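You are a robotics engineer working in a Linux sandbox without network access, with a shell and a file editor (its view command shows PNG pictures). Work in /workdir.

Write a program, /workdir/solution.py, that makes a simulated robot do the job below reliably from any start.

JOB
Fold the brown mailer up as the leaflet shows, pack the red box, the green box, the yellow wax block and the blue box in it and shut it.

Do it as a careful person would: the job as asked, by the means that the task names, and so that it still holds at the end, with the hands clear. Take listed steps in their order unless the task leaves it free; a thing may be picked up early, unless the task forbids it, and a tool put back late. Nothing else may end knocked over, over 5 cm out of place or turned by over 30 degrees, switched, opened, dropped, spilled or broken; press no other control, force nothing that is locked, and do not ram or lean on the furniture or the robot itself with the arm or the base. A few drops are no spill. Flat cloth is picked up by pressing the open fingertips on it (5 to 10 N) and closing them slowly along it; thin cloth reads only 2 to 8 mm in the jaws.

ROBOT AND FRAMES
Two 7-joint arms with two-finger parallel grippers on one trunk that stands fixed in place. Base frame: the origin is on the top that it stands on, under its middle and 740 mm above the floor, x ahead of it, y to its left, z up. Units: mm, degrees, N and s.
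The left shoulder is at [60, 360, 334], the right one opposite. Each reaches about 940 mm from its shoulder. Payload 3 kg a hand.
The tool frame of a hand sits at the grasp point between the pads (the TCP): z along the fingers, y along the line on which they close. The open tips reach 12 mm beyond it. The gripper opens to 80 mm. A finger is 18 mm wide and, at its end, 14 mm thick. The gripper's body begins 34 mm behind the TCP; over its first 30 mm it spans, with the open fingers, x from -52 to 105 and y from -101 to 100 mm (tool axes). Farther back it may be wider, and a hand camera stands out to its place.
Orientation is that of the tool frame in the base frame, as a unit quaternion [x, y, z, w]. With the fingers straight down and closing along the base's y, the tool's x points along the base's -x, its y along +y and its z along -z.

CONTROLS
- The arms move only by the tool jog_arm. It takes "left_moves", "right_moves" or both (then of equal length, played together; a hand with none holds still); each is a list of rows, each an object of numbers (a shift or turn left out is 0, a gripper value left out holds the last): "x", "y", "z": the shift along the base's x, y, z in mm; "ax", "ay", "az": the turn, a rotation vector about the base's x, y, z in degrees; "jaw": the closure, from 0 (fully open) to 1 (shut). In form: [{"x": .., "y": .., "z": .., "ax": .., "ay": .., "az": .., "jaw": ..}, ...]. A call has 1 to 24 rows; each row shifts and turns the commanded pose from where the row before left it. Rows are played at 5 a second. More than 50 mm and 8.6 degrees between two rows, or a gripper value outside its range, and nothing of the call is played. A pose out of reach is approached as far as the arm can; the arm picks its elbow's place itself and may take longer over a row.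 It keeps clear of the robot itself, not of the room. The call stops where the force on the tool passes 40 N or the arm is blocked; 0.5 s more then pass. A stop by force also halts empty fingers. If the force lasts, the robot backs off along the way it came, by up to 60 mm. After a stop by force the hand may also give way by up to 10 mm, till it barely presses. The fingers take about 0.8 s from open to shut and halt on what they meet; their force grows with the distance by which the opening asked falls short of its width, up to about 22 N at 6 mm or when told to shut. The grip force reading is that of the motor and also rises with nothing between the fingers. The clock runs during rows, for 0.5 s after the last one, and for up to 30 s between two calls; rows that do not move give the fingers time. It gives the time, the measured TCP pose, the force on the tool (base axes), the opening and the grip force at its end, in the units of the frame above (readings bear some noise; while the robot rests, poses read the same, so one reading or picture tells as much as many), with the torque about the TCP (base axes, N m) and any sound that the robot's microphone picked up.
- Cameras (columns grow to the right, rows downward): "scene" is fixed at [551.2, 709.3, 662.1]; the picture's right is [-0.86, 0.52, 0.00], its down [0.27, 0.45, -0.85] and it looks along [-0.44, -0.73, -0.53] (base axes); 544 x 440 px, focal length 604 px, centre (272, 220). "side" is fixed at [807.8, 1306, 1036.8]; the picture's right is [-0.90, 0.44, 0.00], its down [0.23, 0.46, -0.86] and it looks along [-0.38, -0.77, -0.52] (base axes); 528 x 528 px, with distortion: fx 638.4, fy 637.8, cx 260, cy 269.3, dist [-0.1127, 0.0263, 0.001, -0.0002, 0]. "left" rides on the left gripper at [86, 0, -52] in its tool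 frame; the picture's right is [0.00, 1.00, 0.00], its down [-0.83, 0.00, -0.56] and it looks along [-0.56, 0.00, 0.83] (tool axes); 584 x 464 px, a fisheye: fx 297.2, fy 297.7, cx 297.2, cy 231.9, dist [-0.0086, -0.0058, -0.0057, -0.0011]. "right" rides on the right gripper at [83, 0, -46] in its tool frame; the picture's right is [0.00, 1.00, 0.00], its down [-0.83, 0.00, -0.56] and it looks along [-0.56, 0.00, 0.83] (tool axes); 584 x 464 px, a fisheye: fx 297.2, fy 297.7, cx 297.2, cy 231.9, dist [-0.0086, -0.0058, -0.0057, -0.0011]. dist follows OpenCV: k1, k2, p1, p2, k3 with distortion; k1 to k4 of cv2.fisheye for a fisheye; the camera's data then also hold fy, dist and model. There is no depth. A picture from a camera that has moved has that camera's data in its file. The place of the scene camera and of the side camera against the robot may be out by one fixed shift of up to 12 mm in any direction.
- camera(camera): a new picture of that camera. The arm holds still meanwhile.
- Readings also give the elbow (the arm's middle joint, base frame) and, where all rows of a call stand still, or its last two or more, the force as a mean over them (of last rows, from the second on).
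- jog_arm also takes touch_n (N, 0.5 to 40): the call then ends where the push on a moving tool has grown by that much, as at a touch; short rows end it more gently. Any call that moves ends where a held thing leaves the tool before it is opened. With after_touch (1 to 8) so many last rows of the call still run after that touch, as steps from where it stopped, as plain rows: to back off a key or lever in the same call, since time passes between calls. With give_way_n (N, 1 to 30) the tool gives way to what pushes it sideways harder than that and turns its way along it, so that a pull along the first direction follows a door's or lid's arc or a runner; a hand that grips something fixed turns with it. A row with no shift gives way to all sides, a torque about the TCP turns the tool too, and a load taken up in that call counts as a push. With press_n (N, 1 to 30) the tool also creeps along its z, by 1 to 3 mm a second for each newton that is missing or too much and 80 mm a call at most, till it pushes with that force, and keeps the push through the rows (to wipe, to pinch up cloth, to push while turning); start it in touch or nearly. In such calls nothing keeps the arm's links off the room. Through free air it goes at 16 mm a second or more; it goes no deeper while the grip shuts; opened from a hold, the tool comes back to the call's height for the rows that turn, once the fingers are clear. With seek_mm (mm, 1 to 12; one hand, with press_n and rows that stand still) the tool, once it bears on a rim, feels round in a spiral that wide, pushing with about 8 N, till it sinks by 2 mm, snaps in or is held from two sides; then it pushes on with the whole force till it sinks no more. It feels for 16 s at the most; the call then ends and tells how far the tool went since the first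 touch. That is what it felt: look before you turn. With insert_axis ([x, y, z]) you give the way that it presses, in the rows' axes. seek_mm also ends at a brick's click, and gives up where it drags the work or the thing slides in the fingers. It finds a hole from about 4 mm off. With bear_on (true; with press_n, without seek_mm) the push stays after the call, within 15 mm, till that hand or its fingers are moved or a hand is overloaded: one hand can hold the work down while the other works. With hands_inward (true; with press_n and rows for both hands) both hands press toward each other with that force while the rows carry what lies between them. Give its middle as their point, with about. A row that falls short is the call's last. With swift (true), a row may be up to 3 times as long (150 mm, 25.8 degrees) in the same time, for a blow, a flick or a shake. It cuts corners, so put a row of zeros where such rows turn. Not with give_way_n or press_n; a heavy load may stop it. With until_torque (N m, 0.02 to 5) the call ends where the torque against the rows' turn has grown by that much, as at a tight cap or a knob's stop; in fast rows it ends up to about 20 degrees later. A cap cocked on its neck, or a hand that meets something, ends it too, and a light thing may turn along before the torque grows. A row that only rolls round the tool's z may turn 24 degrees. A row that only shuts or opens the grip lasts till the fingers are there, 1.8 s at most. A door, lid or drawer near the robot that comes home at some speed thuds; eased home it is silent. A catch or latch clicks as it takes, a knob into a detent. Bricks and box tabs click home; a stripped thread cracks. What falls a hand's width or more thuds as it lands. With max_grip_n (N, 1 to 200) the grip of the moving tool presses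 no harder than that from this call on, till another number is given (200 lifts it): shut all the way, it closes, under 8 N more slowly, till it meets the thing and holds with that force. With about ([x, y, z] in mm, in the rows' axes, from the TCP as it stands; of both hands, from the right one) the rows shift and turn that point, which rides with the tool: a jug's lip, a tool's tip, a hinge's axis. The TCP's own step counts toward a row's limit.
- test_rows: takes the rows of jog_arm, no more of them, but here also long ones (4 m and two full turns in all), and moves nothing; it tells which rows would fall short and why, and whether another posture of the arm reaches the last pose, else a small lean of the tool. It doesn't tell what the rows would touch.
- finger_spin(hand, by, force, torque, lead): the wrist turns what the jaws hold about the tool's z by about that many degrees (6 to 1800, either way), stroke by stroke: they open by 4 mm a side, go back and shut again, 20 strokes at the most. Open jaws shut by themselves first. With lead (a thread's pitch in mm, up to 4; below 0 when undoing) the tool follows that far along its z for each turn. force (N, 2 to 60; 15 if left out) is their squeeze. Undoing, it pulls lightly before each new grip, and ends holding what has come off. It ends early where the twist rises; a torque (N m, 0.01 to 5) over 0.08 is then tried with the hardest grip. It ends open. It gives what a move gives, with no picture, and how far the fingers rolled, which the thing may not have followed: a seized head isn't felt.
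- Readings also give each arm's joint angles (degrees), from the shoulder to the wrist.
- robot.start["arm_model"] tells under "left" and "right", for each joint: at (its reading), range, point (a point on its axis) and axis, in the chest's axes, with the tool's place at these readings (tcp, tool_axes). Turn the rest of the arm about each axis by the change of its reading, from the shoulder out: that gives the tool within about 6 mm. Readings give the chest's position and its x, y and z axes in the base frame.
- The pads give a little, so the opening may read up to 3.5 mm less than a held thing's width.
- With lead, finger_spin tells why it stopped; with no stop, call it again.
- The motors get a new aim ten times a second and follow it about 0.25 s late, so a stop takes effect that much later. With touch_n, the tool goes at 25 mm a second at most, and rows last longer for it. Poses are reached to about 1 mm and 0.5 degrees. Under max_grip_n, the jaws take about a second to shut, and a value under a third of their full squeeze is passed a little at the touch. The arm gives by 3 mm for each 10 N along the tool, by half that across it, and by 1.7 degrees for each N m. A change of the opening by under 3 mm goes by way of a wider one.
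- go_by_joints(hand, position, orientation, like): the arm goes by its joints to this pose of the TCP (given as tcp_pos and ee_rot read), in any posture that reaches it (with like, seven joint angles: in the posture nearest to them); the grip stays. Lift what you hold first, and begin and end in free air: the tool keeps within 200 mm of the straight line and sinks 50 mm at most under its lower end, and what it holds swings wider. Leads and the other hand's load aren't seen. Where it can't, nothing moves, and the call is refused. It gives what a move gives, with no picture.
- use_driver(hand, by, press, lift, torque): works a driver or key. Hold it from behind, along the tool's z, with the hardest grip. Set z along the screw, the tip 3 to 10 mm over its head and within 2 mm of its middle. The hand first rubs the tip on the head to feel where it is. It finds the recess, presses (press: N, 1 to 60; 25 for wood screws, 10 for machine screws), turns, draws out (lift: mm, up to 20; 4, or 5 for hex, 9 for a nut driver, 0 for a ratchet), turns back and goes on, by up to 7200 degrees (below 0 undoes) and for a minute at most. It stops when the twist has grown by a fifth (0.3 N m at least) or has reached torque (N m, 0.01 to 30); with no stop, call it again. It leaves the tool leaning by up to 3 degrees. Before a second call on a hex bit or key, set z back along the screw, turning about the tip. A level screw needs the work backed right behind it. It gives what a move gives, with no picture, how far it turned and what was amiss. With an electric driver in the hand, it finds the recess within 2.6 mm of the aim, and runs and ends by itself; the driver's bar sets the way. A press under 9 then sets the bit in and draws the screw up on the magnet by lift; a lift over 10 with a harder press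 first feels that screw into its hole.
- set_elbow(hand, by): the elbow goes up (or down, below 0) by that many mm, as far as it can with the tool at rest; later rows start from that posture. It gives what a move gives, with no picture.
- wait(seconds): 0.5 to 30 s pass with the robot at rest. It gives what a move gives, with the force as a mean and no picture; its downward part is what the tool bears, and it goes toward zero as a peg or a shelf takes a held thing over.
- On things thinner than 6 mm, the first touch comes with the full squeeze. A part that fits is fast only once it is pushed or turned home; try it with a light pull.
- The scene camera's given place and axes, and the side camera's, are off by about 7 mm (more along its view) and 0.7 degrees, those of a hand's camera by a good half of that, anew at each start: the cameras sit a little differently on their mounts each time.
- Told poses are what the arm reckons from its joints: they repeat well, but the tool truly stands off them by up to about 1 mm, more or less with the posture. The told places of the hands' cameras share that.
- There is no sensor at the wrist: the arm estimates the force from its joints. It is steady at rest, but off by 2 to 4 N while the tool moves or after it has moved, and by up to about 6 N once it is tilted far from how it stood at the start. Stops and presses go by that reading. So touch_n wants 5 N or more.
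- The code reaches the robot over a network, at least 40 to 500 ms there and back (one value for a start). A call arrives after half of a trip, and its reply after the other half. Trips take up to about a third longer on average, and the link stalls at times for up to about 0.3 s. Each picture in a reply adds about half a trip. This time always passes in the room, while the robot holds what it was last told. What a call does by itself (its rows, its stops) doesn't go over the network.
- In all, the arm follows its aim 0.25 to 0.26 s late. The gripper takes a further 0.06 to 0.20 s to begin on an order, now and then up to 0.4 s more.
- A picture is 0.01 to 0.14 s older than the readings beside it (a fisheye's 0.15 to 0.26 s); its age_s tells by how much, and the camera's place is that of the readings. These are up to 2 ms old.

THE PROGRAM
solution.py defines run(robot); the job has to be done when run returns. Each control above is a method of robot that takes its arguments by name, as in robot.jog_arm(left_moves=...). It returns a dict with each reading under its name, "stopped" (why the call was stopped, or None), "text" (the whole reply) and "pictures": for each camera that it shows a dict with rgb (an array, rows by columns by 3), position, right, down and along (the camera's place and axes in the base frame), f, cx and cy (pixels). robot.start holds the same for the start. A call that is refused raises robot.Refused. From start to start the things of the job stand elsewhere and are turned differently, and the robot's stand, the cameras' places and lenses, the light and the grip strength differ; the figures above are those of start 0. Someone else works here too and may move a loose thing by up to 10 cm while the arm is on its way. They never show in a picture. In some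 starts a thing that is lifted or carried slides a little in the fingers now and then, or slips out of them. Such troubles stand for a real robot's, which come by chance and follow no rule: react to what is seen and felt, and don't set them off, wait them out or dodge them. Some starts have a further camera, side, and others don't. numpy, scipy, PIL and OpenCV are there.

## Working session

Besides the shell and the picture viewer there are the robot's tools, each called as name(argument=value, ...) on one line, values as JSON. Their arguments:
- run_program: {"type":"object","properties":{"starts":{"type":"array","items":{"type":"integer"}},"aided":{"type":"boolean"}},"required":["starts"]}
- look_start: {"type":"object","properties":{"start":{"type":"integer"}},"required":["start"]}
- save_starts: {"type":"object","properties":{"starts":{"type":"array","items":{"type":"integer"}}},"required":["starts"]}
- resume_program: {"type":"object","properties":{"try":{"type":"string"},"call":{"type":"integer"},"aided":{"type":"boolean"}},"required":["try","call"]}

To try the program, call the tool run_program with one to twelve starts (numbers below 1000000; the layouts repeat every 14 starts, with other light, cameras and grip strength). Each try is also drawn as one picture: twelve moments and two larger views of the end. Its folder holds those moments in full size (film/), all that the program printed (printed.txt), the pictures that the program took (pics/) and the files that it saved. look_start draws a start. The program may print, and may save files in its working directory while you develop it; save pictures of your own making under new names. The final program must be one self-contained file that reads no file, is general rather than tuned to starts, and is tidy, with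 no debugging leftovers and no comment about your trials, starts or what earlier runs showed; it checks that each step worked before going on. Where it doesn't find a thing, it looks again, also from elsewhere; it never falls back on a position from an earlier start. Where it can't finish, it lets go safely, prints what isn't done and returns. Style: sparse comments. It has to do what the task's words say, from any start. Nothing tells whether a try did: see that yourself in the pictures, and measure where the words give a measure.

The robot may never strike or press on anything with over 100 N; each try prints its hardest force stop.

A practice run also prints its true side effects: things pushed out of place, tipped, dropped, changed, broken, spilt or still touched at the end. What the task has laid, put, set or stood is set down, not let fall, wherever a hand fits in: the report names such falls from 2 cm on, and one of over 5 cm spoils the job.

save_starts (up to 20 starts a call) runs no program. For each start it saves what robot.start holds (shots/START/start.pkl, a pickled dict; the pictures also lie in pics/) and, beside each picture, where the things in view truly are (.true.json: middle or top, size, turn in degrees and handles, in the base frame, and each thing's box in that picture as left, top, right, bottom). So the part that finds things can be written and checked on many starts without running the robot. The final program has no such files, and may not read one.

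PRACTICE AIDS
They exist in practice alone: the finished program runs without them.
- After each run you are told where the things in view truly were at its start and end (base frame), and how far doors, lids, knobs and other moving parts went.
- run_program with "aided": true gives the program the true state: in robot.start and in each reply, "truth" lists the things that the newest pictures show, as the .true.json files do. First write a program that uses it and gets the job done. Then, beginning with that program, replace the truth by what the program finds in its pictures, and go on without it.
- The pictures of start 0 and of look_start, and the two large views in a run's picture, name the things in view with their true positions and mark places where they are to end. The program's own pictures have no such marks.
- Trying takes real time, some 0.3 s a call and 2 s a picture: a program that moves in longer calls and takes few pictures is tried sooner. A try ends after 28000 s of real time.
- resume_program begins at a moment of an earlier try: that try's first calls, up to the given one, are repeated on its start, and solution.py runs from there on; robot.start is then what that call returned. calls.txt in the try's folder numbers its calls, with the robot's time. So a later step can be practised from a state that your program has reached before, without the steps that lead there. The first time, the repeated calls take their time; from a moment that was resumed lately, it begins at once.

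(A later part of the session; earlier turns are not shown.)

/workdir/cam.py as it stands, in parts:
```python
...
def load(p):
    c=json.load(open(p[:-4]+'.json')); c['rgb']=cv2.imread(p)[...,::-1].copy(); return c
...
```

View /workdir/runs/085_start201/film.png

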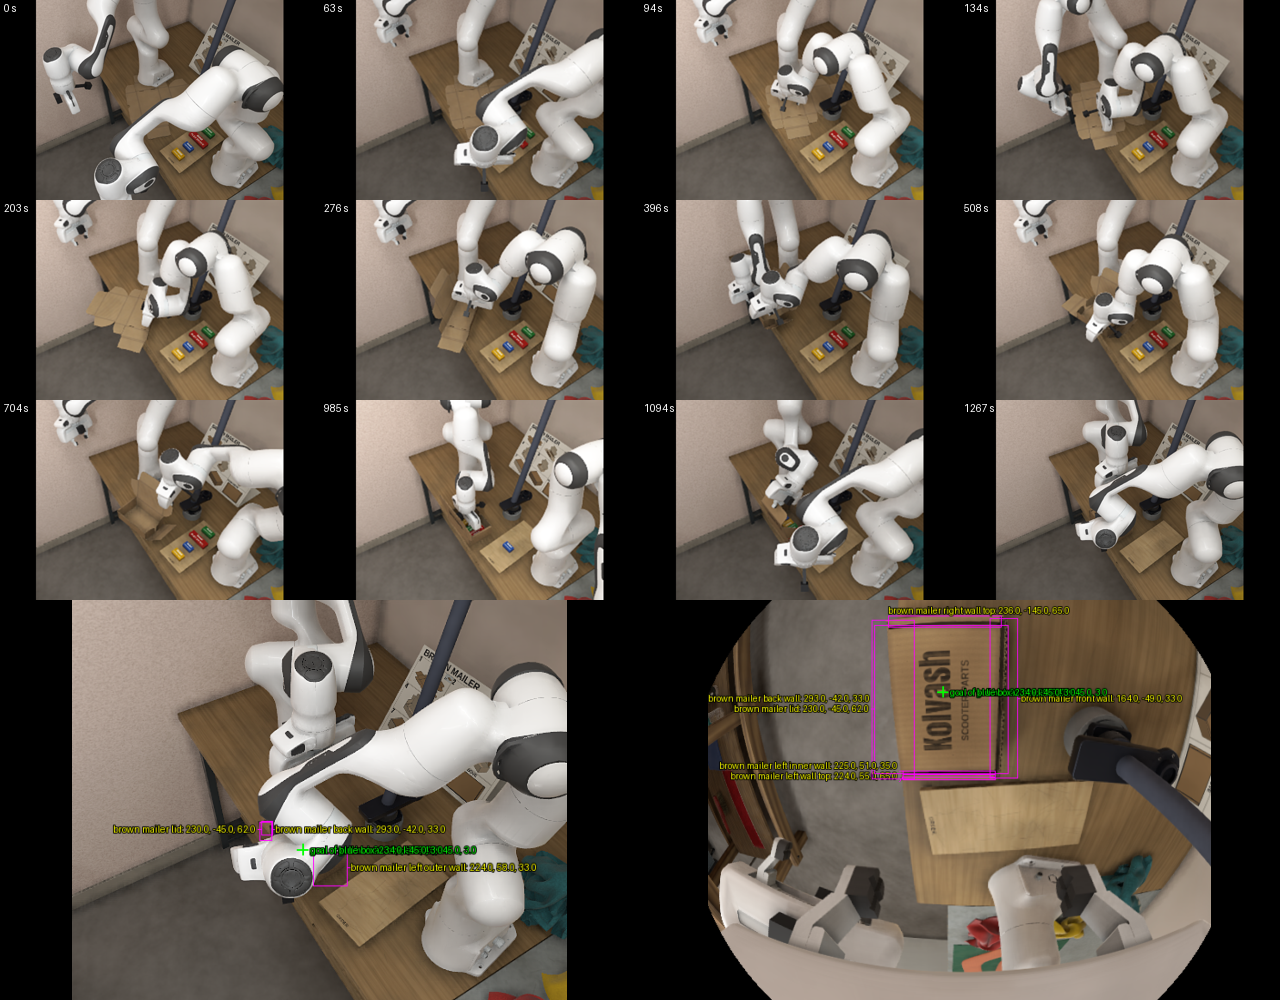

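```bash
cd /workdir; ls runs/085_start201 runs/085_start201/film; ls runs/085_start201/pics | wc -l; ls runs/085_start201/pics | sed -n '1,6p;$p'; head -3 runs/085_start201/calls.txt; cat runs/085_start201/printed.txt; grep -v "jog_arm$\|camera$\|wait$\|go_by_joints$" runs/085_start20*/calls.txt | head
```

```text
runs/085_start201:
calls.txt
film
film.png
pics
printed.txt
solution.py

runs/085_start201/film:
00_0s.png
01_63s.png
02_94s.png
03_134s.png
04_203s.png
05_276s.png
06_396s.png
07_508s.png
08_704s.png
09_985s.png
10_1094s.png
11_1267s.png
292
000_left.json
000_left.png
000_right.json
000_right.png
000_scene.json
000_scene.png
646_left.png
1 2.8 s jog_arm
2 4.0 s go_by_joints
3 7.5 s go_by_joints
While raising a side wall, the outer panel is bent by -0 degrees; trying again.
While packing the green box, the green box isn't in the hand; trying again.
While withdrawing, the right arm fell short.
The mailer is folded, packed and shut.
```

```bash
cd /workdir && python3 - <<'E'
import json,glob,numpy as np
for r in ('085_start201','085_start203'):
    print(r)
    calls={int(l.split()[0]):l.split()[1:] for l in open(f'runs/{r}/calls.txt')}
    for f in sorted(glob.glob(f'runs/{r}/pics/*_right.json')):
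        d=json.load(open(f));p=d['position']
        if p[1]>60: print(f.split('/')[-1],np.round(p),end=' | ')
    print()
E
```

```text
085_start201
415_right.json [ 83.  77. 164.] | 437_right.json [ 20.  95. 187.] | 470_right.json [ 18.  94. 187.] | 473_right.json [ 92.  76. 174.] | 495_right.json [224.  93. 172.] | 518_right.json [156.  84. 172.] | 
085_start203
371_right.json [ 72.  69. 136.] | 403_right.json [ 74.  78. 157.] | 406_right.json [ 77.  66. 174.] | 429_right.json [ -5.  67. 126.] | 453_right.json [204. 114. 172.] | 476_right.json [137.  91. 156.] | 
```

```bash
cd /workdir && ls runs/085_start201/pics | awk -F_ '$1>=436 && $1<=476' | grep png | tr '\n' ' '; ls runs/085_start203/pics | awk -F_ '$1>=370 && $1<=408' | grep png| tr '\n' ' '; python3 - <<'E'
import cv2,numpy as np
fs=['085_start201/pics/437_right','085_start201/pics/470_right','085_start201/pics/473_right','085_start203/pics/371_right','085_start203/pics/403_right','085_start203/pics/406_right']
ims=[cv2.imread(f'runs/{f}.png') for f in fs]
cv2.imwrite('v/s.png',cv2.resize(np.vstack([np.hstack(ims[:3]),np.hstack(ims[3:])]),None,fx=.8,fy=.8,interpolation=cv2.INTER_AREA))
E
```

```text
437_right.png 452_right.png 453_left.png 460_right.png 461_left.png 470_right.png 473_right.png 371_right.png 386_right.png 387_left.png 395_right.png 396_left.png 403_right.png 406_right.png 
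```

View /workdir/v/s.png

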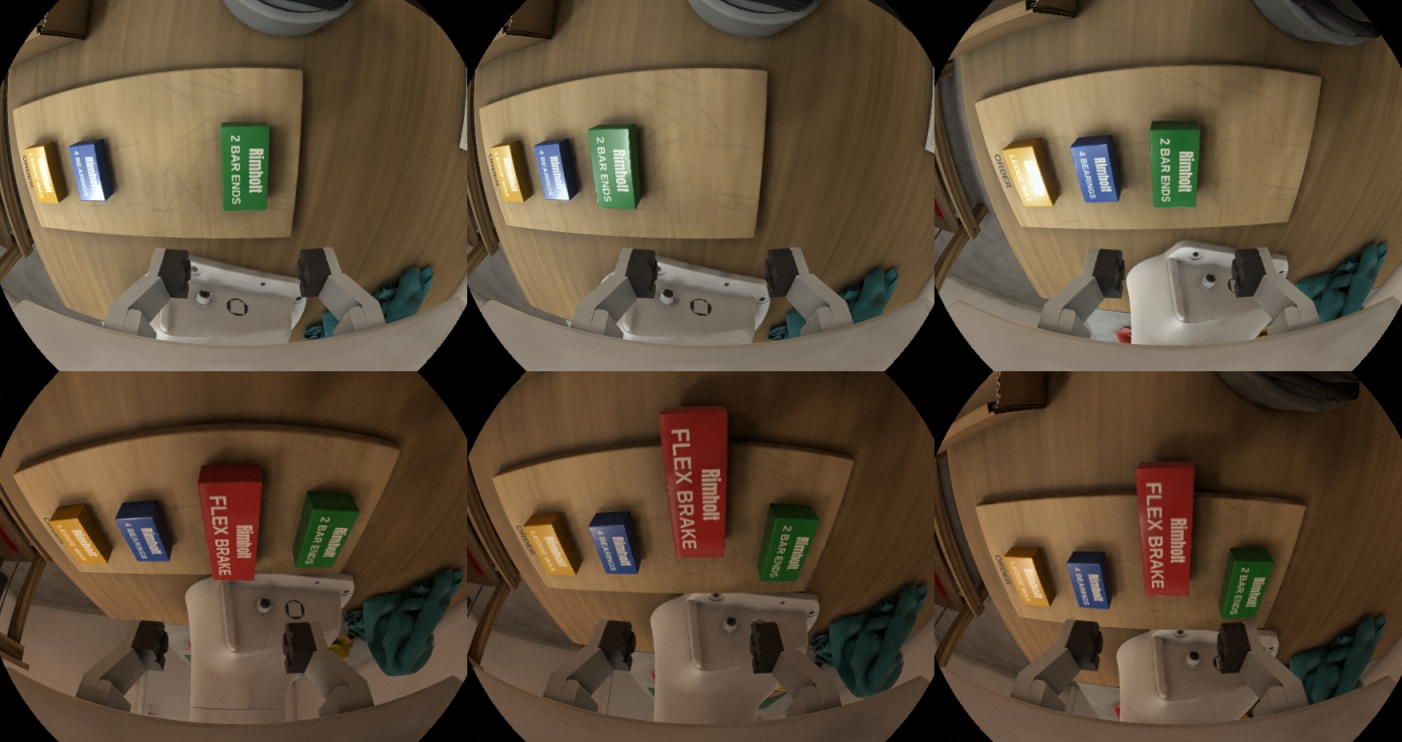

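run_program(starts=[204,205,206,207])

```text
start 204: the program ran to its end; ended at 1196 s after 520 calls; force stops 0; side effects: none; picture: runs/086_start204/film.png
truly, at the start (base frame, mm): brown mailer middle [127.0, -164.0, 2.0], turned 81.0 degrees; red box middle [85.0, 181.0, 22.0], turned 86.0 degrees; brown mailer inside top [123.0, -164.0, 3.0], turned 81.0 degrees; green box middle [17.0, 186.0, 22.0], turned 86.0 degrees; yellow wax block middle [216.0, 173.0, 21.0], turned 86.0 degrees; blue box middle [151.0, 177.0, 21.0], turned 86.0 degrees; brown mailer right front ear middle [241.0, -53.0, 2.0], turned to -0.0 degrees (shut 90.0, open 0.0); brown mailer front wall middle [221.0, -180.0, 2.0], turned to 0.0 degrees (shut 90.0, open 0.0)
truly, at the end (base frame, mm): brown mailer middle [227.0, -38.0, 2.0], turned -84.0 degrees; red box middle [216.0, 24.0, 13.0], turned 7.0 degrees; brown mailer inside top [231.0, -38.0, 3.0], turned -84.0 degrees; green box middle [223.0, -12.0, 13.0], turned 7.0 degrees; yellow wax block middle [229.0, -49.0, 12.0], turned 6.0 degrees; blue box middle [232.0, -85.0, 12.0], turned 6.0 degrees; brown mailer left wall top middle [216.0, 61.0, 65.0], turned to 80.0 degrees (shut 90.0, open 0.0); brown mailer left back ear middle [250.0, 65.0, 31.0], turned to 89.6 degrees (shut 90.0, open 0.0); brown mailer left lid wing middle [216.0, 53.0, 39.0], turned to 89.1 degrees (shut 90.0, open 0.0); brown mailer back wall middle [290.0, -31.0, 33.0], turned to 91.2 degrees (shut 90.0, open 0.0); brown mailer lid middle [227.0, -38.0, 62.0], turned to 90.9 degrees (shut 90.0, open 0.0); brown mailer left inner wall middle [216.0, 57.0, 35.0], turned to 99.2 degrees (shut 90.0, open 0.0);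 brown mailer left outer wall middle [215.0, 64.0, 33.0], turned to 89.6 degrees (shut 90.0, open 0.0); brown mailer left front ear middle [178.0, 57.0, 34.0], turned to 89.5 degrees (shut 90.0, open 0.0); brown mailer right wall top middle [238.0, -138.0, 65.0], turned to 80.0 degrees (shut 90.0, open 0.0); brown mailer front wall middle [161.0, -46.0, 33.0], turned to 85.7 degrees (shut 90.0, open 0.0)
truly, parts that move: brown mailer right front ear turns from 90 (shut) to 0 (open) degrees: -0 at the start, -23.3 to 140.1 on the way, 89.5 at the end; brown mailer front wall turns from 90 (shut) to 0 (open) degrees: 0 at the start, 0 to 144.7 on the way, 85.7 at the end; brown mailer left front ear turns from 90 (shut) to 0 (open) degrees: -0 at the start, -22.2 to 140.2 on the way, 89.5 at the end; brown mailer right outer wall turns from 90 (shut) to 0 (open) degrees: 0 at the start, -1.4 to 90.4 on the way, 89.6 at the end; brown mailer right wall top turns from 90 (shut) to 0 (open) degrees: 0 at the start, 0 to 98.1 on the way, 80 at the end; brown mailer left outer wall turns from 90 (shut) to 0 (open) degrees: 0 at the start, 0 to 90.5 on the way, 89.6 at the end; brown mailer right inner wall turns from 90 (shut) to 0 (open) degrees: 0 at the start, 0 to 113.9 on the way, 99.3 at the end; brown mailer back wall turns from 90 (shut) to 0 (open) degrees: -0 at the start, -0 to 136.8 on the way, 91.2 at the end
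The mailer is folded, packed and shut.

start 205: the program ran to its end; ended at 1277 s after 526 calls; force stops 1, the hardest at 40 N; side effects: none; picture: runs/086_start205/film.png
truly, at the start (base frame, mm): brown mailer middle [174.0, -145.0, 2.0], turned 95.0 degrees; red box middle [72.0, 197.0, 22.0], turned 83.0 degrees; brown mailer inside top [170.0, -145.0, 3.0], turned 95.0 degrees; green box middle [4.0, 205.0, 22.0], turned 83.0 degrees; yellow wax block middle [203.0, 181.0, 21.0], turned 83.0 degrees; blue box middle [138.0, 189.0, 21.0], turned 83.0 degrees
truly, at the end (base frame, mm): brown mailer middle [233.0, -50.0, 2.0], turned -86.0 degrees; red box middle [222.0, 12.0, 13.0], turned 5.0 degrees; brown mailer inside top [237.0, -49.0, 3.0], turned -86.0 degrees; green box middle [225.0, -23.0, 13.0], turned 5.0 degrees; yellow wax block middle [235.0, -60.0, 12.0], turned 3.0 degrees; blue box middle [237.0, -98.0, 12.0], turned 4.0 degrees; brown mailer left wall top middle [226.0, 50.0, 65.0], turned to 80.5 degrees (shut 90.0, open 0.0); brown mailer left back ear middle [261.0, 53.0, 31.0], turned to 89.6 degrees (shut 90.0, open 0.0); brown mailer left lid wing middle [227.0, 43.0, 39.0], turned to 89.1 degrees (shut 90.0, open 0.0); brown mailer back wall middle [296.0, -45.0, 33.0], turned to 91.2 degrees (shut 90.0, open 0.0); brown mailer lid middle [233.0, -50.0, 62.0], turned to 90.9 degrees (shut 90.0, open 0.0); brown mailer left inner wall middle [226.0, 47.0, 35.0], turned to 98.8 degrees (shut 90.0, open 0.0); brown mailer left outer wall middle [226.0, 54.0, 33.0], turned to 89.6 degrees (shut 90.0, open 0.0); brown mailer left front ear middle [188.0, 48.0, 34.0], turned to 89.5 degrees (shut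 90.0, open 0.0); brown mailer right wall top middle [240.0, -149.0, 65.0], turned to 79.8 degrees (shut 90.0, open 0.0); brown mailer front wall middle [167.0, -54.0, 33.0], turned to 85.5 degrees (shut 90.0, open 0.0)
truly, parts that move: brown mailer left front ear turns from 90 (shut) to 0 (open) degrees: -0 at the start, -18.9 to 141.6 on the way, 89.5 at the end; brown mailer front wall turns from 90 (shut) to 0 (open) degrees: 0 at the start, 0 to 143.4 on the way, 85.5 at the end; brown mailer left outer wall turns from 90 (shut) to 0 (open) degrees: 0 at the start, 0 to 90.7 on the way, 89.6 at the end; brown mailer left wall top turns from 90 (shut) to 0 (open) degrees: 0 at the start, 0 to 96.3 on the way, 80.5 at the end; brown mailer right front ear turns from 90 (shut) to 0 (open) degrees: -0 at the start, -19.8 to 142.9 on the way, 89.5 at the end; brown mailer left inner wall turns from 90 (shut) to 0 (open) degrees: 0 at the start, 0 to 115.6 on the way, 98.8 at the end; brown mailer right outer wall turns from 90 (shut) to 0 (open) degrees: 0 at the start, -0.3 to 90.4 on the way, 89.6 at the end; brown mailer back wall turns from 90 (shut) to 0 (open) degrees: -0 at the start, -0.8 to 136.5 on the way, 91.2 at the end
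The mailer is folded, packed and shut.

start 206: the program ran to its end; ended at 1354 s after 574 calls; force stops 0; side effects: none; picture: runs/086_start206/film.png
truly, at the start (base frame, mm): brown mailer middle [200.0, -164.0, 2.0], turned 100.0 degrees; red box middle [92.0, 183.0, 22.0], turned 87.0 degrees; brown mailer inside top [196.0, -164.0, 3.0], turned 100.0 degrees; green box middle [25.0, 187.0, 22.0], turned 87.0 degrees; yellow wax block middle [224.0, 175.0, 21.0], turned 87.0 degrees; blue box middle [159.0, 179.0, 21.0], turned 87.0 degrees; brown mailer front wall middle [293.0, -148.0, 2.0], turned to 0.0 degrees (shut 90.0, open 0.0); brown mailer left front ear middle [314.0, -275.0, 2.0], turned to -0.0 degrees (shut 90.0, open 0.0); brown mailer right front ear middle [271.0, -21.0, 2.0], turned to -0.0 degrees (shut 90.0, open 0.0)
truly, at the end (base frame, mm): brown mailer middle [229.0, -45.0, 2.0], turned -88.0 degrees; red box middle [221.0, 17.0, 13.0], turned 2.0 degrees; brown mailer inside top [233.0, -45.0, 3.0], turned -88.0 degrees; green box middle [228.0, -18.0, 13.0], turned 2.0 degrees; yellow wax block middle [231.0, -55.0, 12.0], turned 2.0 degrees; blue box middle [230.0, -92.0, 12.0], turned 1.0 degrees; brown mailer left wall top middle [225.0, 55.0, 65.0], turned to 79.4 degrees (shut 90.0, open 0.0); brown mailer left back ear middle [260.0, 56.0, 31.0], turned to 89.6 degrees (shut 90.0, open 0.0); brown mailer back wall middle [292.0, -43.0, 33.0], turned to 91.2 degrees (shut 90.0, open 0.0); brown mailer lid middle [229.0, -45.0, 62.0], turned to 90.9 degrees (shut 90.0, open 0.0); brown mailer left inner wall middle [225.0, 51.0, 35.0], turned to 99.9 degrees (shut 90.0, open 0.0); brown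 mailer left outer wall middle [225.0, 58.0, 33.0], turned to 89.7 degrees (shut 90.0, open 0.0); brown mailer left front ear middle [188.0, 54.0, 34.0], turned to 89.5 degrees (shut 90.0, open 0.0); brown mailer right wall top middle [232.0, -145.0, 65.0], turned to 83.6 degrees (shut 90.0, open 0.0); brown mailer front wall middle [163.0, -47.0, 33.0], turned to 86.0 degrees (shut 90.0, open 0.0); brown mailer tuck flap middle [167.0, -47.0, 32.0], turned to 88.6 degrees (shut 90.0, open 0.0)
truly, parts that move: brown mailer front wall turns from 90 (shut) to 0 (open) degrees: 0 at the start, 0 to 143.8 on the way, 86 at the end; brown mailer left front ear turns from 90 (shut) to 0 (open) degrees: -0 at the start, -19.8 to 140.8 on the way, 89.5 at the end; brown mailer right front ear turns from 90 (shut) to 0 (open) degrees: -0 at the start, -20.8 to 141.2 on the way, 89.5 at the end; brown mailer left outer wall turns from 90 (shut) to 0 (open) degrees: 0 at the start, 0 to 90.6 on the way, 89.7 at the end; brown mailer left wall top turns from 90 (shut) to 0 (open) degrees: 0 at the start, 0 to 98.1 on the way, 79.4 at the end; brown mailer left inner wall turns from 90 (shut) to 0 (open) degrees: 0 at the start, 0 to 115.9 on the way, 99.9 at the end; brown mailer right outer wall turns from 90 (shut) to 0 (open) degrees: 0 at the start, -0.2 to 90.4 on the way, 89.6 at the end; brown mailer back wall turns from 90 (shut) to 0 (open) degrees: -0 at the start, -0 to 136.4 on the way, 91.2 at the end
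While raising a side wall, an edge of the mailer wasn't felt; trying again.
While bending the wings, the right arm finds no free way; trying again.
The mailer is folded, packed and shut.

start 207: the program ran to its end; ended at 1101 s after 535 calls; force stops 4, the hardest at 40 N; side effects: none; picture: runs/086_start207/film.png
truly, at the start (base frame, mm): brown mailer middle [178.0, -129.0, 2.0], turned 61.0 degrees; red box middle [65.0, 193.0, 22.0], turned 98.0 degrees; brown mailer inside top [174.0, -127.0, 3.0], turned 61.0 degrees; green box middle [-3.0, 183.0, 22.0], turned 98.0 degrees; yellow wax block middle [195.0, 211.0, 21.0], turned 98.0 degrees; blue box middle [131.0, 202.0, 21.0], turned 98.0 degrees; red towel middle [75.0, 609.0, 19.0], its own corners [[171.0, 660.0, 18.0], [146.0, 528.0, 3.0], [137.0, 531.0, 18.0], [51.0, 681.0, 41.0]], 29% lying open; order board middle [101.0, 198.0, 6.0], turned 98.0 degrees
truly, at the end (base frame, mm): brown mailer middle [229.0, -48.0, 2.0], turned -85.0 degrees; red box middle [222.0, 14.0, 13.0], turned 6.0 degrees; brown mailer inside top [233.0, -47.0, 3.0], turned -85.0 degrees; green box middle [236.0, -21.0, 13.0], turned -174.0 degrees; yellow wax block middle [228.0, -59.0, 12.0], turned 5.0 degrees; blue box middle [234.0, -95.0, 12.0], turned 5.0 degrees; brown mailer left wall top middle [219.0, 52.0, 65.0], turned to 79.4 degrees (shut 90.0, open 0.0); brown mailer left back ear middle [254.0, 55.0, 31.0], turned to 89.6 degrees (shut 90.0, open 0.0); brown mailer back wall middle [292.0, -42.0, 33.0], turned to 91.2 degrees (shut 90.0, open 0.0); brown mailer lid middle [229.0, -48.0, 62.0], turned to 90.9 degrees (shut 90.0, open 0.0); brown mailer left inner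 wall middle [219.0, 48.0, 35.0], turned to 99.8 degrees (shut 90.0, open 0.0); brown mailer left outer wall middle [219.0, 55.0, 33.0], turned to 89.7 degrees (shut 90.0, open 0.0); brown mailer left front ear middle [182.0, 49.0, 33.0], turned to 89.6 degrees (shut 90.0, open 0.0); brown mailer right wall top middle [238.0, -147.0, 65.0], turned to 79.4 degrees (shut 90.0, open 0.0); brown mailer front wall middle [163.0, -54.0, 33.0], turned to 86.8 degrees (shut 90.0, open 0.0); brown mailer tuck flap middle [167.0, -53.0, 32.0], turned to 88.7 degrees (shut 90.0, open 0.0)
truly, parts that move: brown mailer front wall turns from 90 (shut) to 0 (open) degrees: 0 at the start, 0 to 145.7 on the way, 86.8 at the end; brown mailer right front ear turns from 90 (shut) to 0 (open) degrees: -0 at the start, -25.9 to 142.8 on the way, 89.5 at the end; brown mailer left front ear turns from 90 (shut) to 0 (open) degrees: -0 at the start, -24.5 to 141.3 on the way, 89.6 at the end; brown mailer right outer wall turns from 90 (shut) to 0 (open) degrees: 0 at the start, -0.3 to 90.4 on the way, 89.6 at the end; brown mailer right wall top turns from 90 (shut) to 0 (open) degrees: 0 at the start, 0 to 93.6 on the way, 79.4 at the end; brown mailer left outer wall turns from 90 (shut) to 0 (open) degrees: 0 at the start, 0 to 90.7 on the way, 89.7 at the end; brown mailer right inner wall turns from 90 (shut) to 0 (open) degrees: 0 at the start, 0 to 111.3 on the way, 99.7 at the end; brown mailer back wall turns from 90 (shut) to 0 (open) degrees: -0 at the start, -0.2 to 136.9 on the way, 91.2 at the end
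The mailer is folded, packed and shut.
```

```bash
cd /workdir && cat > ends.py <<'E'
import cv2,numpy as np,glob,sys
ims=[]
for r in sorted(sum((glob.glob(f'runs/{a}_start*') for a in sys.argv[1:]),[])):
    im=cv2.imread(r+'/film.png')[600:,700:1220];im=cv2.resize(im,(400,308),interpolation=cv2.INTER_AREA)
    cv2.putText(im,r[-3:],(5,300),0,.8,(255,255,255),2);ims.append(im)
while len(ims)%4: ims.append(ims[0]*0)
cv2.imwrite('v/s.png',np.vstack([np.hstack(ims[i:i+4]) for i in range(0,len(ims),4)]))
E
python3 ends.py 085 086
```

```text
(no output)
```

View /workdir/v/s.png

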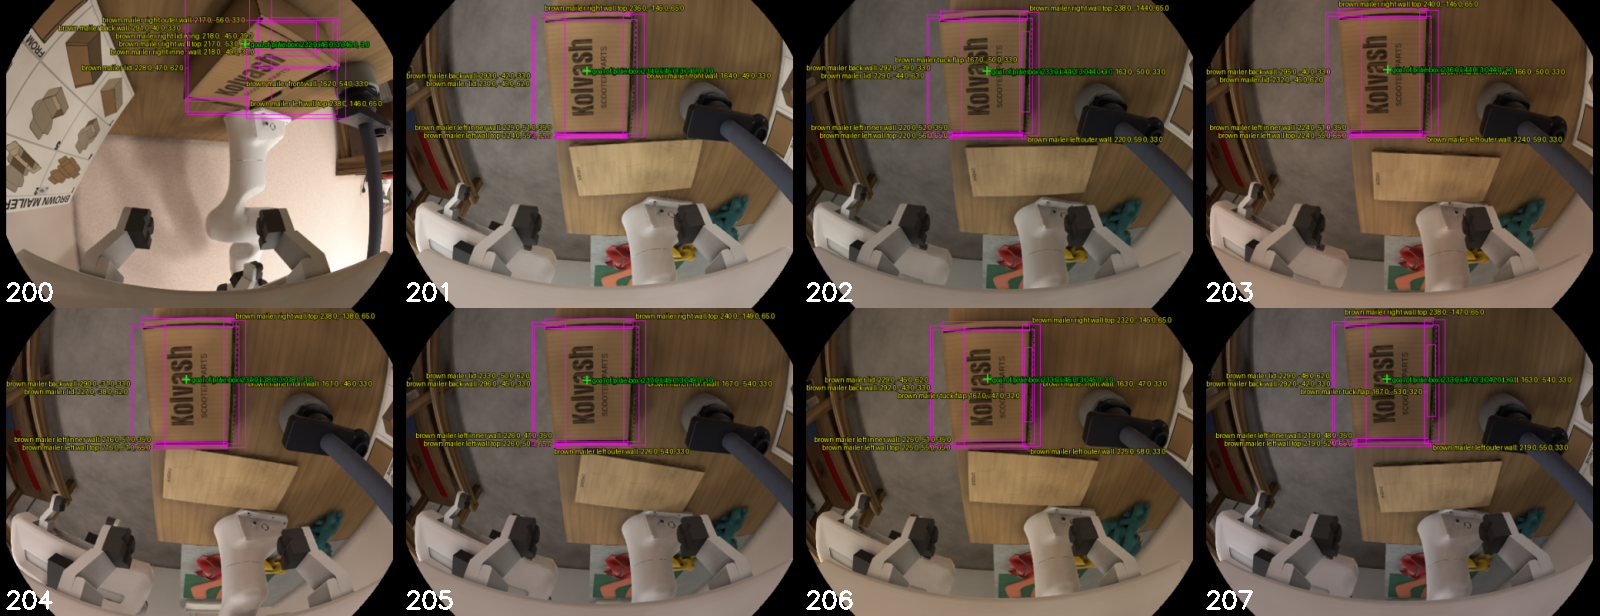

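run_program(starts=[208,209,210,211])

```text
start 208: the program ran to its end; ended at 1500 s after 700 calls; force stops 1, the hardest at 40 N; side effects: none; picture: runs/087_start208/film.png
truly, at the start (base frame, mm): brown mailer middle [42.0, 193.0, 2.0], turned -92.0 degrees; red box middle [151.0, -174.0, 22.0], turned -81.0 degrees; brown mailer inside top [46.0, 193.0, 3.0], turned -92.0 degrees; green box middle [218.0, -163.0, 22.0], turned -81.0 degrees; yellow wax block middle [21.0, -195.0, 21.0], turned -81.0 degrees; blue box middle [85.0, -184.0, 21.0], turned -81.0 degrees; mailer leaflet middle [506.0, 104.0, 133.0], turned -105.0 degrees; teal t-shirt middle [426.0, -388.0, 35.0], its own corners (two of the hem, then the upper outer ends) [[431.0, -307.0, 2.0], [449.0, -383.0, 1.0], [328.0, -404.0, 1.0], [499.0, -327.0, 3.0]], the middle of its top edge [374.0, -480.0, 2.0], 17% lying open; brown mailer tuck flap middle [322.0, 183.0, 2.0], turned to -0.0 degrees (shut 90.0, open 0.0); brown mailer right lid wing middle [229.0, 71.0, 2.0], turned to 0.0 degrees (shut 90.0, open 0.0)
truly, at the end (base frame, mm): brown mailer middle [220.0, 107.0, 2.0], turned -131.0 degrees; red box middle [182.0, 58.0, 13.0], turned -41.0 degrees; brown mailer inside top [223.0, 104.0, 3.0], turned -131.0 degrees; green box middle [205.0, 85.0, 13.0], turned -40.0 degrees; yellow wax block middle [223.0, 118.0, 12.0], turned -40.0 degrees; blue box middle [250.0, 144.0, 12.0], turned -40.0 degrees; teal t-shirt middle [426.0, -388.0, 35.0], its own corners (two of the hem, then the upper outer ends) [[431.0, -307.0, 2.0], [449.0, -383.0, 1.0], [328.0, -404.0, 1.0], [499.0, -327.0, 3.0]], the middle of its top edge [374.0, -480.0, 2.0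], 17% lying open; brown mailer left lid wing middle [302.0, 161.0, 117.0], turned to 84.8 degrees (shut 90.0, open 0.0); brown mailer right lid wing middle [179.0, 18.0, 117.0], turned to 85.9 degrees (shut 90.0, open 0.0); order board middle [115.0, -180.0, 6.0], turned -81.0 degrees; brown mailer left wall top middle [285.0, 183.0, 65.0], turned to 78.6 degrees (shut 90.0, open 0.0); brown mailer lid middle [258.0, 75.0, 124.0], turned to 22.6 degrees (shut 90.0, open 0.0)
truly, parts that move: brown mailer tuck flap turns from 90 (shut) to 0 (open) degrees: -0 at the start, -1.6 to 104.5 on the way, 60.6 at the end; brown mailer right lid wing turns from 90 (shut) to 0 (open) degrees: 0 at the start, -1.5 to 147.8 on the way, 85.9 at the end; brown mailer lid turns from 90 (shut) to 0 (open) degrees: 0 at the start, -38.3 to 55.3 on the way, 22.6 at the end; brown mailer left lid wing turns from 90 (shut) to 0 (open) degrees: 0 at the start, 0 to 146.3 on the way, 84.8 at the end; brown mailer back wall turns from 90 (shut) to 0 (open) degrees: -0 at the start, -0 to 134.3 on the way, 85.7 at the end; brown mailer right back ear turns from 90 (shut) to 0 (open) degrees: 0 at the start, -0.4 to 142.6 on the way, 89.5 at the end; brown mailer left back ear turns from 90 (shut) to 0 (open) degrees: 0 at the start, -0.4 to 142.8 on the way, 89.5 at the end; brown mailer right outer wall turns from 90 (shut) to 0 (open) degrees: 0 at the start, 0 to 91.5 on the way, 89.6 at the end
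While shutting the lid, the left arm finds no free way; trying again.
While shutting the lid, the left arm finds no free way; trying again.
While shutting the lid, the right arm finds no free way; trying again.
Stopped: the right arm finds no free way. Not done: shutting the lid.

start 209: the program ran to its end; ended at 1291 s after 602 calls; force stops 1, the hardest at 40 N; side effects: none; picture: runs/087_start209/film.png
truly, at the start (base frame, mm): brown mailer middle [128.0, -183.0, 2.0], turned 80.0 degrees; red box middle [73.0, 188.0, 22.0], turned 90.0 degrees; brown mailer inside top [124.0, -183.0, 3.0], turned 80.0 degrees; green box middle [5.0, 188.0, 22.0], turned 90.0 degrees; yellow wax block middle [205.0, 187.0, 21.0], turned 90.0 degrees; blue box middle [140.0, 188.0, 21.0], turned 90.0 degrees; brown mailer right front ear middle [244.0, -74.0, 2.0], turned to -0.0 degrees (shut 90.0, open 0.0)
truly, at the end (base frame, mm): brown mailer middle [227.0, -47.0, 2.0], turned -85.0 degrees; red box middle [219.0, 15.0, 13.0], turned 6.0 degrees; brown mailer inside top [231.0, -47.0, 3.0], turned -85.0 degrees; green box middle [228.0, -20.0, 13.0], turned 5.0 degrees; yellow wax block middle [224.0, -60.0, 12.0], turned 5.0 degrees; blue box middle [231.0, -95.0, 12.0], turned 5.0 degrees; brown mailer left wall top middle [217.0, 53.0, 65.0], turned to 80.0 degrees (shut 90.0, open 0.0); brown mailer left back ear middle [252.0, 56.0, 31.0], turned to 89.6 degrees (shut 90.0, open 0.0); brown mailer left lid wing middle [218.0, 45.0, 39.0], turned to 89.1 degrees (shut 90.0, open 0.0); brown mailer left inner wall middle [218.0, 49.0, 35.0], turned to 99.3 degrees (shut 90.0, open 0.0); brown mailer lid middle [227.0, -47.0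, 62.0], turned to 90.9 degrees (shut 90.0, open 0.0); brown mailer back wall middle [290.0, -41.0, 33.0], turned to 91.2 degrees (shut 90.0, open 0.0); brown mailer left outer wall middle [217.0, 56.0, 33.0], turned to 89.6 degrees (shut 90.0, open 0.0); brown mailer left front ear middle [180.0, 49.0, 34.0], turned to 89.5 degrees (shut 90.0, open 0.0); brown mailer right wall top middle [236.0, -147.0, 65.0], turned to 80.2 degrees (shut 90.0, open 0.0); brown mailer front wall middle [161.0, -53.0, 33.0], turned to 85.7 degrees (shut 90.0, open 0.0)
truly, parts that move: brown mailer right front ear turns from 90 (shut) to 0 (open) degrees: -0 at the start, -21.5 to 141.9 on the way, 89.5 at the end; brown mailer front wall turns from 90 (shut) to 0 (open) degrees: 0 at the start, -0.7 to 144.1 on the way, 85.7 at the end; brown mailer left front ear turns from 90 (shut) to 0 (open) degrees: -0 at the start, -20.3 to 142.4 on the way, 89.5 at the end; brown mailer right outer wall turns from 90 (shut) to 0 (open) degrees: 0 at the start, 0 to 90.4 on the way, 89.6 at the end; brown mailer right wall top turns from 90 (shut) to 0 (open) degrees: 0 at the start, 0 to 92.4 on the way, 80.2 at the end; brown mailer right inner wall turns from 90 (shut) to 0 (open) degrees: 0 at the start, 0 to 119.4 on the way, 98.8 at the end; brown mailer left outer wall turns from 90 (shut) to 0 (open) degrees: 0 at the start, -0.1 to 90.6 on the way, 89.6 at the end; brown mailer right back ear turns from 90 (shut) to 0 (open) degrees: 0 at the start, -5.3 to 141.3 on the way, 89.5 at the end
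While packing the red box, the red box isn't in the hand; trying again.
While packing the yellow wax block, the yellow wax block isn't in the hand; trying again.
The mailer is folded, packed and shut.

start 210: the program ran to its end; ended at 1116 s after 511 calls; force stops 0; side effects: none; picture: runs/087_start210/film.png
truly, at the start (base frame, mm): brown mailer middle [142.0, -195.0, 2.0], turned 87.0 degrees; red box middle [97.0, 179.0, 22.0], turned 89.0 degrees; brown mailer inside top [138.0, -195.0, 3.0], turned 87.0 degrees; green box middle [29.0, 179.0, 22.0], turned 89.0 degrees; yellow wax block middle [229.0, 177.0, 21.0], turned 89.0 degrees; blue box middle [164.0, 178.0, 21.0], turned 89.0 degrees; brown mailer right front ear middle [244.0, -72.0, 2.0], turned to -0.0 degrees (shut 90.0, open 0.0); brown mailer front wall middle [237.0, -201.0, 2.0], turned to 0.0 degrees (shut 90.0, open 0.0)
truly, at the end (base frame, mm): brown mailer middle [231.0, -43.0, 2.0], turned -86.0 degrees; red box middle [228.0, 19.0, 13.0], turned 5.0 degrees; brown mailer inside top [235.0, -43.0, 3.0], turned -86.0 degrees; green box middle [231.0, -17.0, 13.0], turned 5.0 degrees; yellow wax block middle [233.0, -53.0, 12.0], turned 4.0 degrees; blue box middle [236.0, -91.0, 12.0], turned 5.0 degrees; brown mailer left wall top middle [223.0, 56.0, 65.0], turned to 80.2 degrees (shut 90.0, open 0.0); brown mailer left lid wing middle [224.0, 49.0, 39.0], turned to 89.1 degrees (shut 90.0, open 0.0); brown mailer left inner wall middle [224.0, 53.0, 35.0], turned to 99.1 degrees (shut 90.0, open 0.0); brown mailer lid middle [231.0, -43.0, 62.0], turned to 90.9 degrees (shut 90.0, open 0.0); brown mailer back wall middle [294.0, -39.0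, 33.0], turned to 91.2 degrees (shut 90.0, open 0.0); brown mailer left outer wall middle [223.0, 60.0, 33.0], turned to 89.6 degrees (shut 90.0, open 0.0); brown mailer left front ear middle [186.0, 54.0, 34.0], turned to 89.5 degrees (shut 90.0, open 0.0); brown mailer right wall top middle [239.0, -143.0, 65.0], turned to 79.7 degrees (shut 90.0, open 0.0); brown mailer front wall middle [165.0, -48.0, 33.0], turned to 85.7 degrees (shut 90.0, open 0.0); brown mailer tuck flap middle [170.0, -48.0, 32.0], turned to 88.6 degrees (shut 90.0, open 0.0)
truly, parts that move: brown mailer right front ear turns from 90 (shut) to 0 (open) degrees: -0 at the start, -22.4 to 141.5 on the way, 89.5 at the end; brown mailer front wall turns from 90 (shut) to 0 (open) degrees: 0 at the start, -1.8 to 144.4 on the way, 85.7 at the end; brown mailer left front ear turns from 90 (shut) to 0 (open) degrees: -0 at the start, -21.6 to 142.6 on the way, 89.5 at the end; brown mailer right outer wall turns from 90 (shut) to 0 (open) degrees: 0 at the start, 0 to 90.4 on the way, 89.6 at the end; brown mailer right wall top turns from 90 (shut) to 0 (open) degrees: 0 at the start, 0 to 98.3 on the way, 79.7 at the end; brown mailer right inner wall turns from 90 (shut) to 0 (open) degrees: 0 at the start, 0 to 116.5 on the way, 99.5 at the end; brown mailer left outer wall turns from 90 (shut) to 0 (open) degrees: 0 at the start, 0 to 90.7 on the way, 89.6 at the end; brown mailer right back ear turns from 90 (shut) to 0 (open) degrees: 0 at the start, -5 to 143 on the way, 89.6 at the end
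The mailer is folded, packed and shut.

start 211: the program ran to its end; ended at 853 s after 333 calls; force stops 4, the hardest at 41 N; side effects: none; picture: runs/087_start211/film.png
truly, at the start (base frame, mm): brown mailer middle [134.0, 179.0, 2.0], turned -81.0 degrees; red box middle [200.0, -151.0, 22.0], turned -92.0 degrees; brown mailer inside top [138.0, 179.0, 3.0], turned -81.0 degrees; green box middle [268.0, -153.0, 22.0], turned -92.0 degrees; yellow wax block middle [68.0, -147.0, 21.0], turned -92.0 degrees; blue box middle [133.0, -149.0, 21.0], turned -92.0 degrees; mailer leaflet middle [548.0, 160.0, 133.0], turned -91.0 degrees; teal t-shirt middle [476.0, -338.0, 35.0], its own corners (two of the hem, then the upper outer ends) [[481.0, -257.0, 2.0], [499.0, -333.0, 1.0], [378.0, -354.0, 1.0], [549.0, -277.0, 3.0]], the middle of its top edge [424.0, -430.0, 2.0], 17% lying open; brown mailer tuck flap middle [411.0, 222.0, 2.0], turned to -0.0 degrees (shut 90.0, open 0.0); brown mailer lid middle [322.0, 208.0, 2.0], turned to 0.0 degrees (shut 90.0, open 0.0); brown mailer left lid wing middle [305.0, 322.0, 2.0], turned to 0.0 degrees (shut 90.0, open 0.0); brown mailer right lid wing middle [341.0, 94.0, 2.0], turned to 0.0 degrees (shut 90.0, open 0.0); yellow cloth middle [388.0, -562.0, 13.0], its own corners [[438.0, -614.0, 5.0], [482.0, -509.0, 1.0], [312.0, -470.0, 1.0], [296.0, -666.0, 1.0]], 40% lying open
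truly, at the end (base frame, mm): brown mailer middle [188.0, 173.0, 2.0], turned -80.0 degrees; red box middle [200.0, -151.0, 22.0], turned -92.0 degrees; brown mailer inside top [192.0, 174.0, 3.0], turned -80.0 degrees; green box middle [268.0, -153.0, 22.0], turned -92.0 degrees; yellow wax block middle [68.0, -147.0, 21.0], turned -92.0 degrees; blue box middle [133.0, -149.0, 21.0], turned -92.0 degrees; brown mailer front wall middle [94.0, 158.0, 2.0], turned to 0.8 degrees (shut 90.0, open 0.0); brown mailer tuck flap middle [318.0, 195.0, 190.0], turned to 0.7 degrees (shut 90.0, open 0.0); brown mailer lid middle [309.0, 194.0, 101.0], turned to 47.6 degrees (shut 90.0, open 0.0); brown mailer back wall middle [277.0, 188.0, 20.0], turned to 36.0 degrees (shut 90.0, open 0.0); brown mailer right outer wall middle [211.0, 40.0, 2.0], turned to 0.1 degrees (shut 90.0, open 0.0); brown mailer right front ear middle [117.0, 31.0, 2.0], turned to 0.1 degrees (shut 90.0, open 0.0); brown mailer right lid wing middle [328.0, 80.0, 102.0], turned to 0.0 degrees (shut 90.0, open 0.0); brown mailer left front ear middle [74.0, 285.0, 2.0], turned to 0.1 degrees (shut 90.0, open 0.0); brown mailer left outer wall middle [166.0, 307.0, 2.0], turned to 0.1 degrees (shut 90.0, open 0.0); brown mailer right back ear middle [297.0, 61.0, 19.0], turned to -0.0 degrees (shut 90.0, open 0.0)
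truly, parts that move: brown mailer tuck flap turns from 90 (shut) to 0 (open) degrees: -0 at the start, -0.5 to 4.8 on the way, 0.7 at the end; brown mailer lid turns from 90 (shut) to 0 (open) degrees: 0 at the start, 0 to 68.3 on the way, 47.6 at the end; brown mailer left lid wing turns from 90 (shut) to 0 (open) degrees: 0 at the start, 0 to 0.1 on the way, 0 at the end; brown mailer right lid wing turns from 90 (shut) to 0 (open) degrees: 0 at the start, 0 to 0 on the way, 0 at the end; brown mailer right inner wall turns from 90 (shut) to 0 (open) degrees: 0 at the start, 0 to 0 on the way, 0 at the end; brown mailer right wall top turns from 90 (shut) to 0 (open) degrees: 0 at the start, 0 to 0 on the way, 0 at the end; brown mailer right back ear turns from 90 (shut) to 0 (open) degrees: 0 at the start, 0 to 0 on the way, -0 at the end; brown mailer back wall turns from 90 (shut) to 0 (open) degrees: -0 at the start, -0 to 86.4 on the way, 36 at the end
While surveying the bench, neither the leaflet nor the bench's edge is seen ahead; trying again.
While raising the back wall, the left arm stopped in row 17 (left hand): the force on the tool passed its limit at 40 N (the readings are from after the stop); the commanded pose is now the measured one; trying again.
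While raising the back wall, the left arm stopped in row 17 (left hand): the force on the tool passed its limit at 41 N (the readings are from after the stop); the commanded pose is now the measured one; trying again.
While raising the back wall, the left arm stopped in row 11 (right hand): the force on the tool passed its limit at 40 N (the readings are from after the stop); the commanded pose is now the measured one; trying again.
Stopped: the left arm stopped in row 11 (right hand): the force on the tool passed its limit at 40 N (the readings are from after the stop); the commanded pose is now the measured one. Not done: raising the back wall, raising the front wall, folding a pair of ears in, raising a side wall, rolling a side wall in, turning the mailer for packing, packing the red box, packing the green box, packing the yellow wax block, packing the blue box, bending the wings, bending the tuck flap, leading the wings in, shutting the lid.
```

```bash
cd /workdir; ls runs/087_start211/pics | grep png | head -40 | tr '\n' ' '; echo; ls runs/087_start208/pics | grep png | tail -70 | tr '\n' ' '; cat runs/087_start211/pics/000_left.json | tr -d ' \n' | cut -c1-600
```

```text
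000_left.png 000_right.png 000_scene.png 000_side.png 011_right.png 012_left.png 016_left.png 017_right.png 023_left.png 027_left.png 031_left.png 039_right.png 043_right.png 047_right.png 062_left.png 063_right.png 069_left.png 073_left.png 077_left.png 084_right.png 088_right.png 091_right.png 096_left.png 097_right.png 104_left.png 105_right.png 110_left.png 111_right.png 133_left.png 135_right.png 141_left.png 143_right.png 149_left.png 150_right.png 154_left.png 155_right.png 161_left.png 162_right.png 166_left.png 167_right.png 
451_left.png 452_right.png 459_left.png 460_right.png 466_left.png 467_right.png 472_left.png 473_right.png 482_left.png 483_right.png 489_left.png 490_right.png 496_left.png 497_right.png 508_left.png 516_left.png 517_right.png 525_left.png 531_left.png 538_left.png 539_right.png 547_left.png 554_left.png 561_left.png 562_right.png 570_left.png 575_left.png 581_left.png 582_right.png 590_left.png 598_left.png 599_right.png 603_left.png 604_right.png 614_left.png 615_right.png 623_left.png 624_right.png 630_left.png 631_right.png 635_left.png 636_right.png 641_left.png 642_right.png 647_left.png 648_right.png 653_left.png 654_right.png 660_left.png 661_right.png 668_left.png 669_right.png 676_left.png 677_right.png 684_left.png 685_right.png 697_left.png 698_right.png 705_left.png 706_right.png 710_left.png 711_right.png 724_left.png 725_right.png 731_left.png 732_right.png 743_left.png 744_right.png 751_left.png 752_right.png {"position":[501.4,260.9,339.4],"right":[-0.0001,1.0,0.0008],"down":[0.8263,-0.0003,0.5632],"along":[0.5632,0.0008,-0.8263],"f":297.2,"cx":297.2,"cy":231.9,"fy":297.7,"dist":[-0.0086,-0.0058,-0.0057,-0.0011],"model":"fisheye","age_s":0.238}
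```

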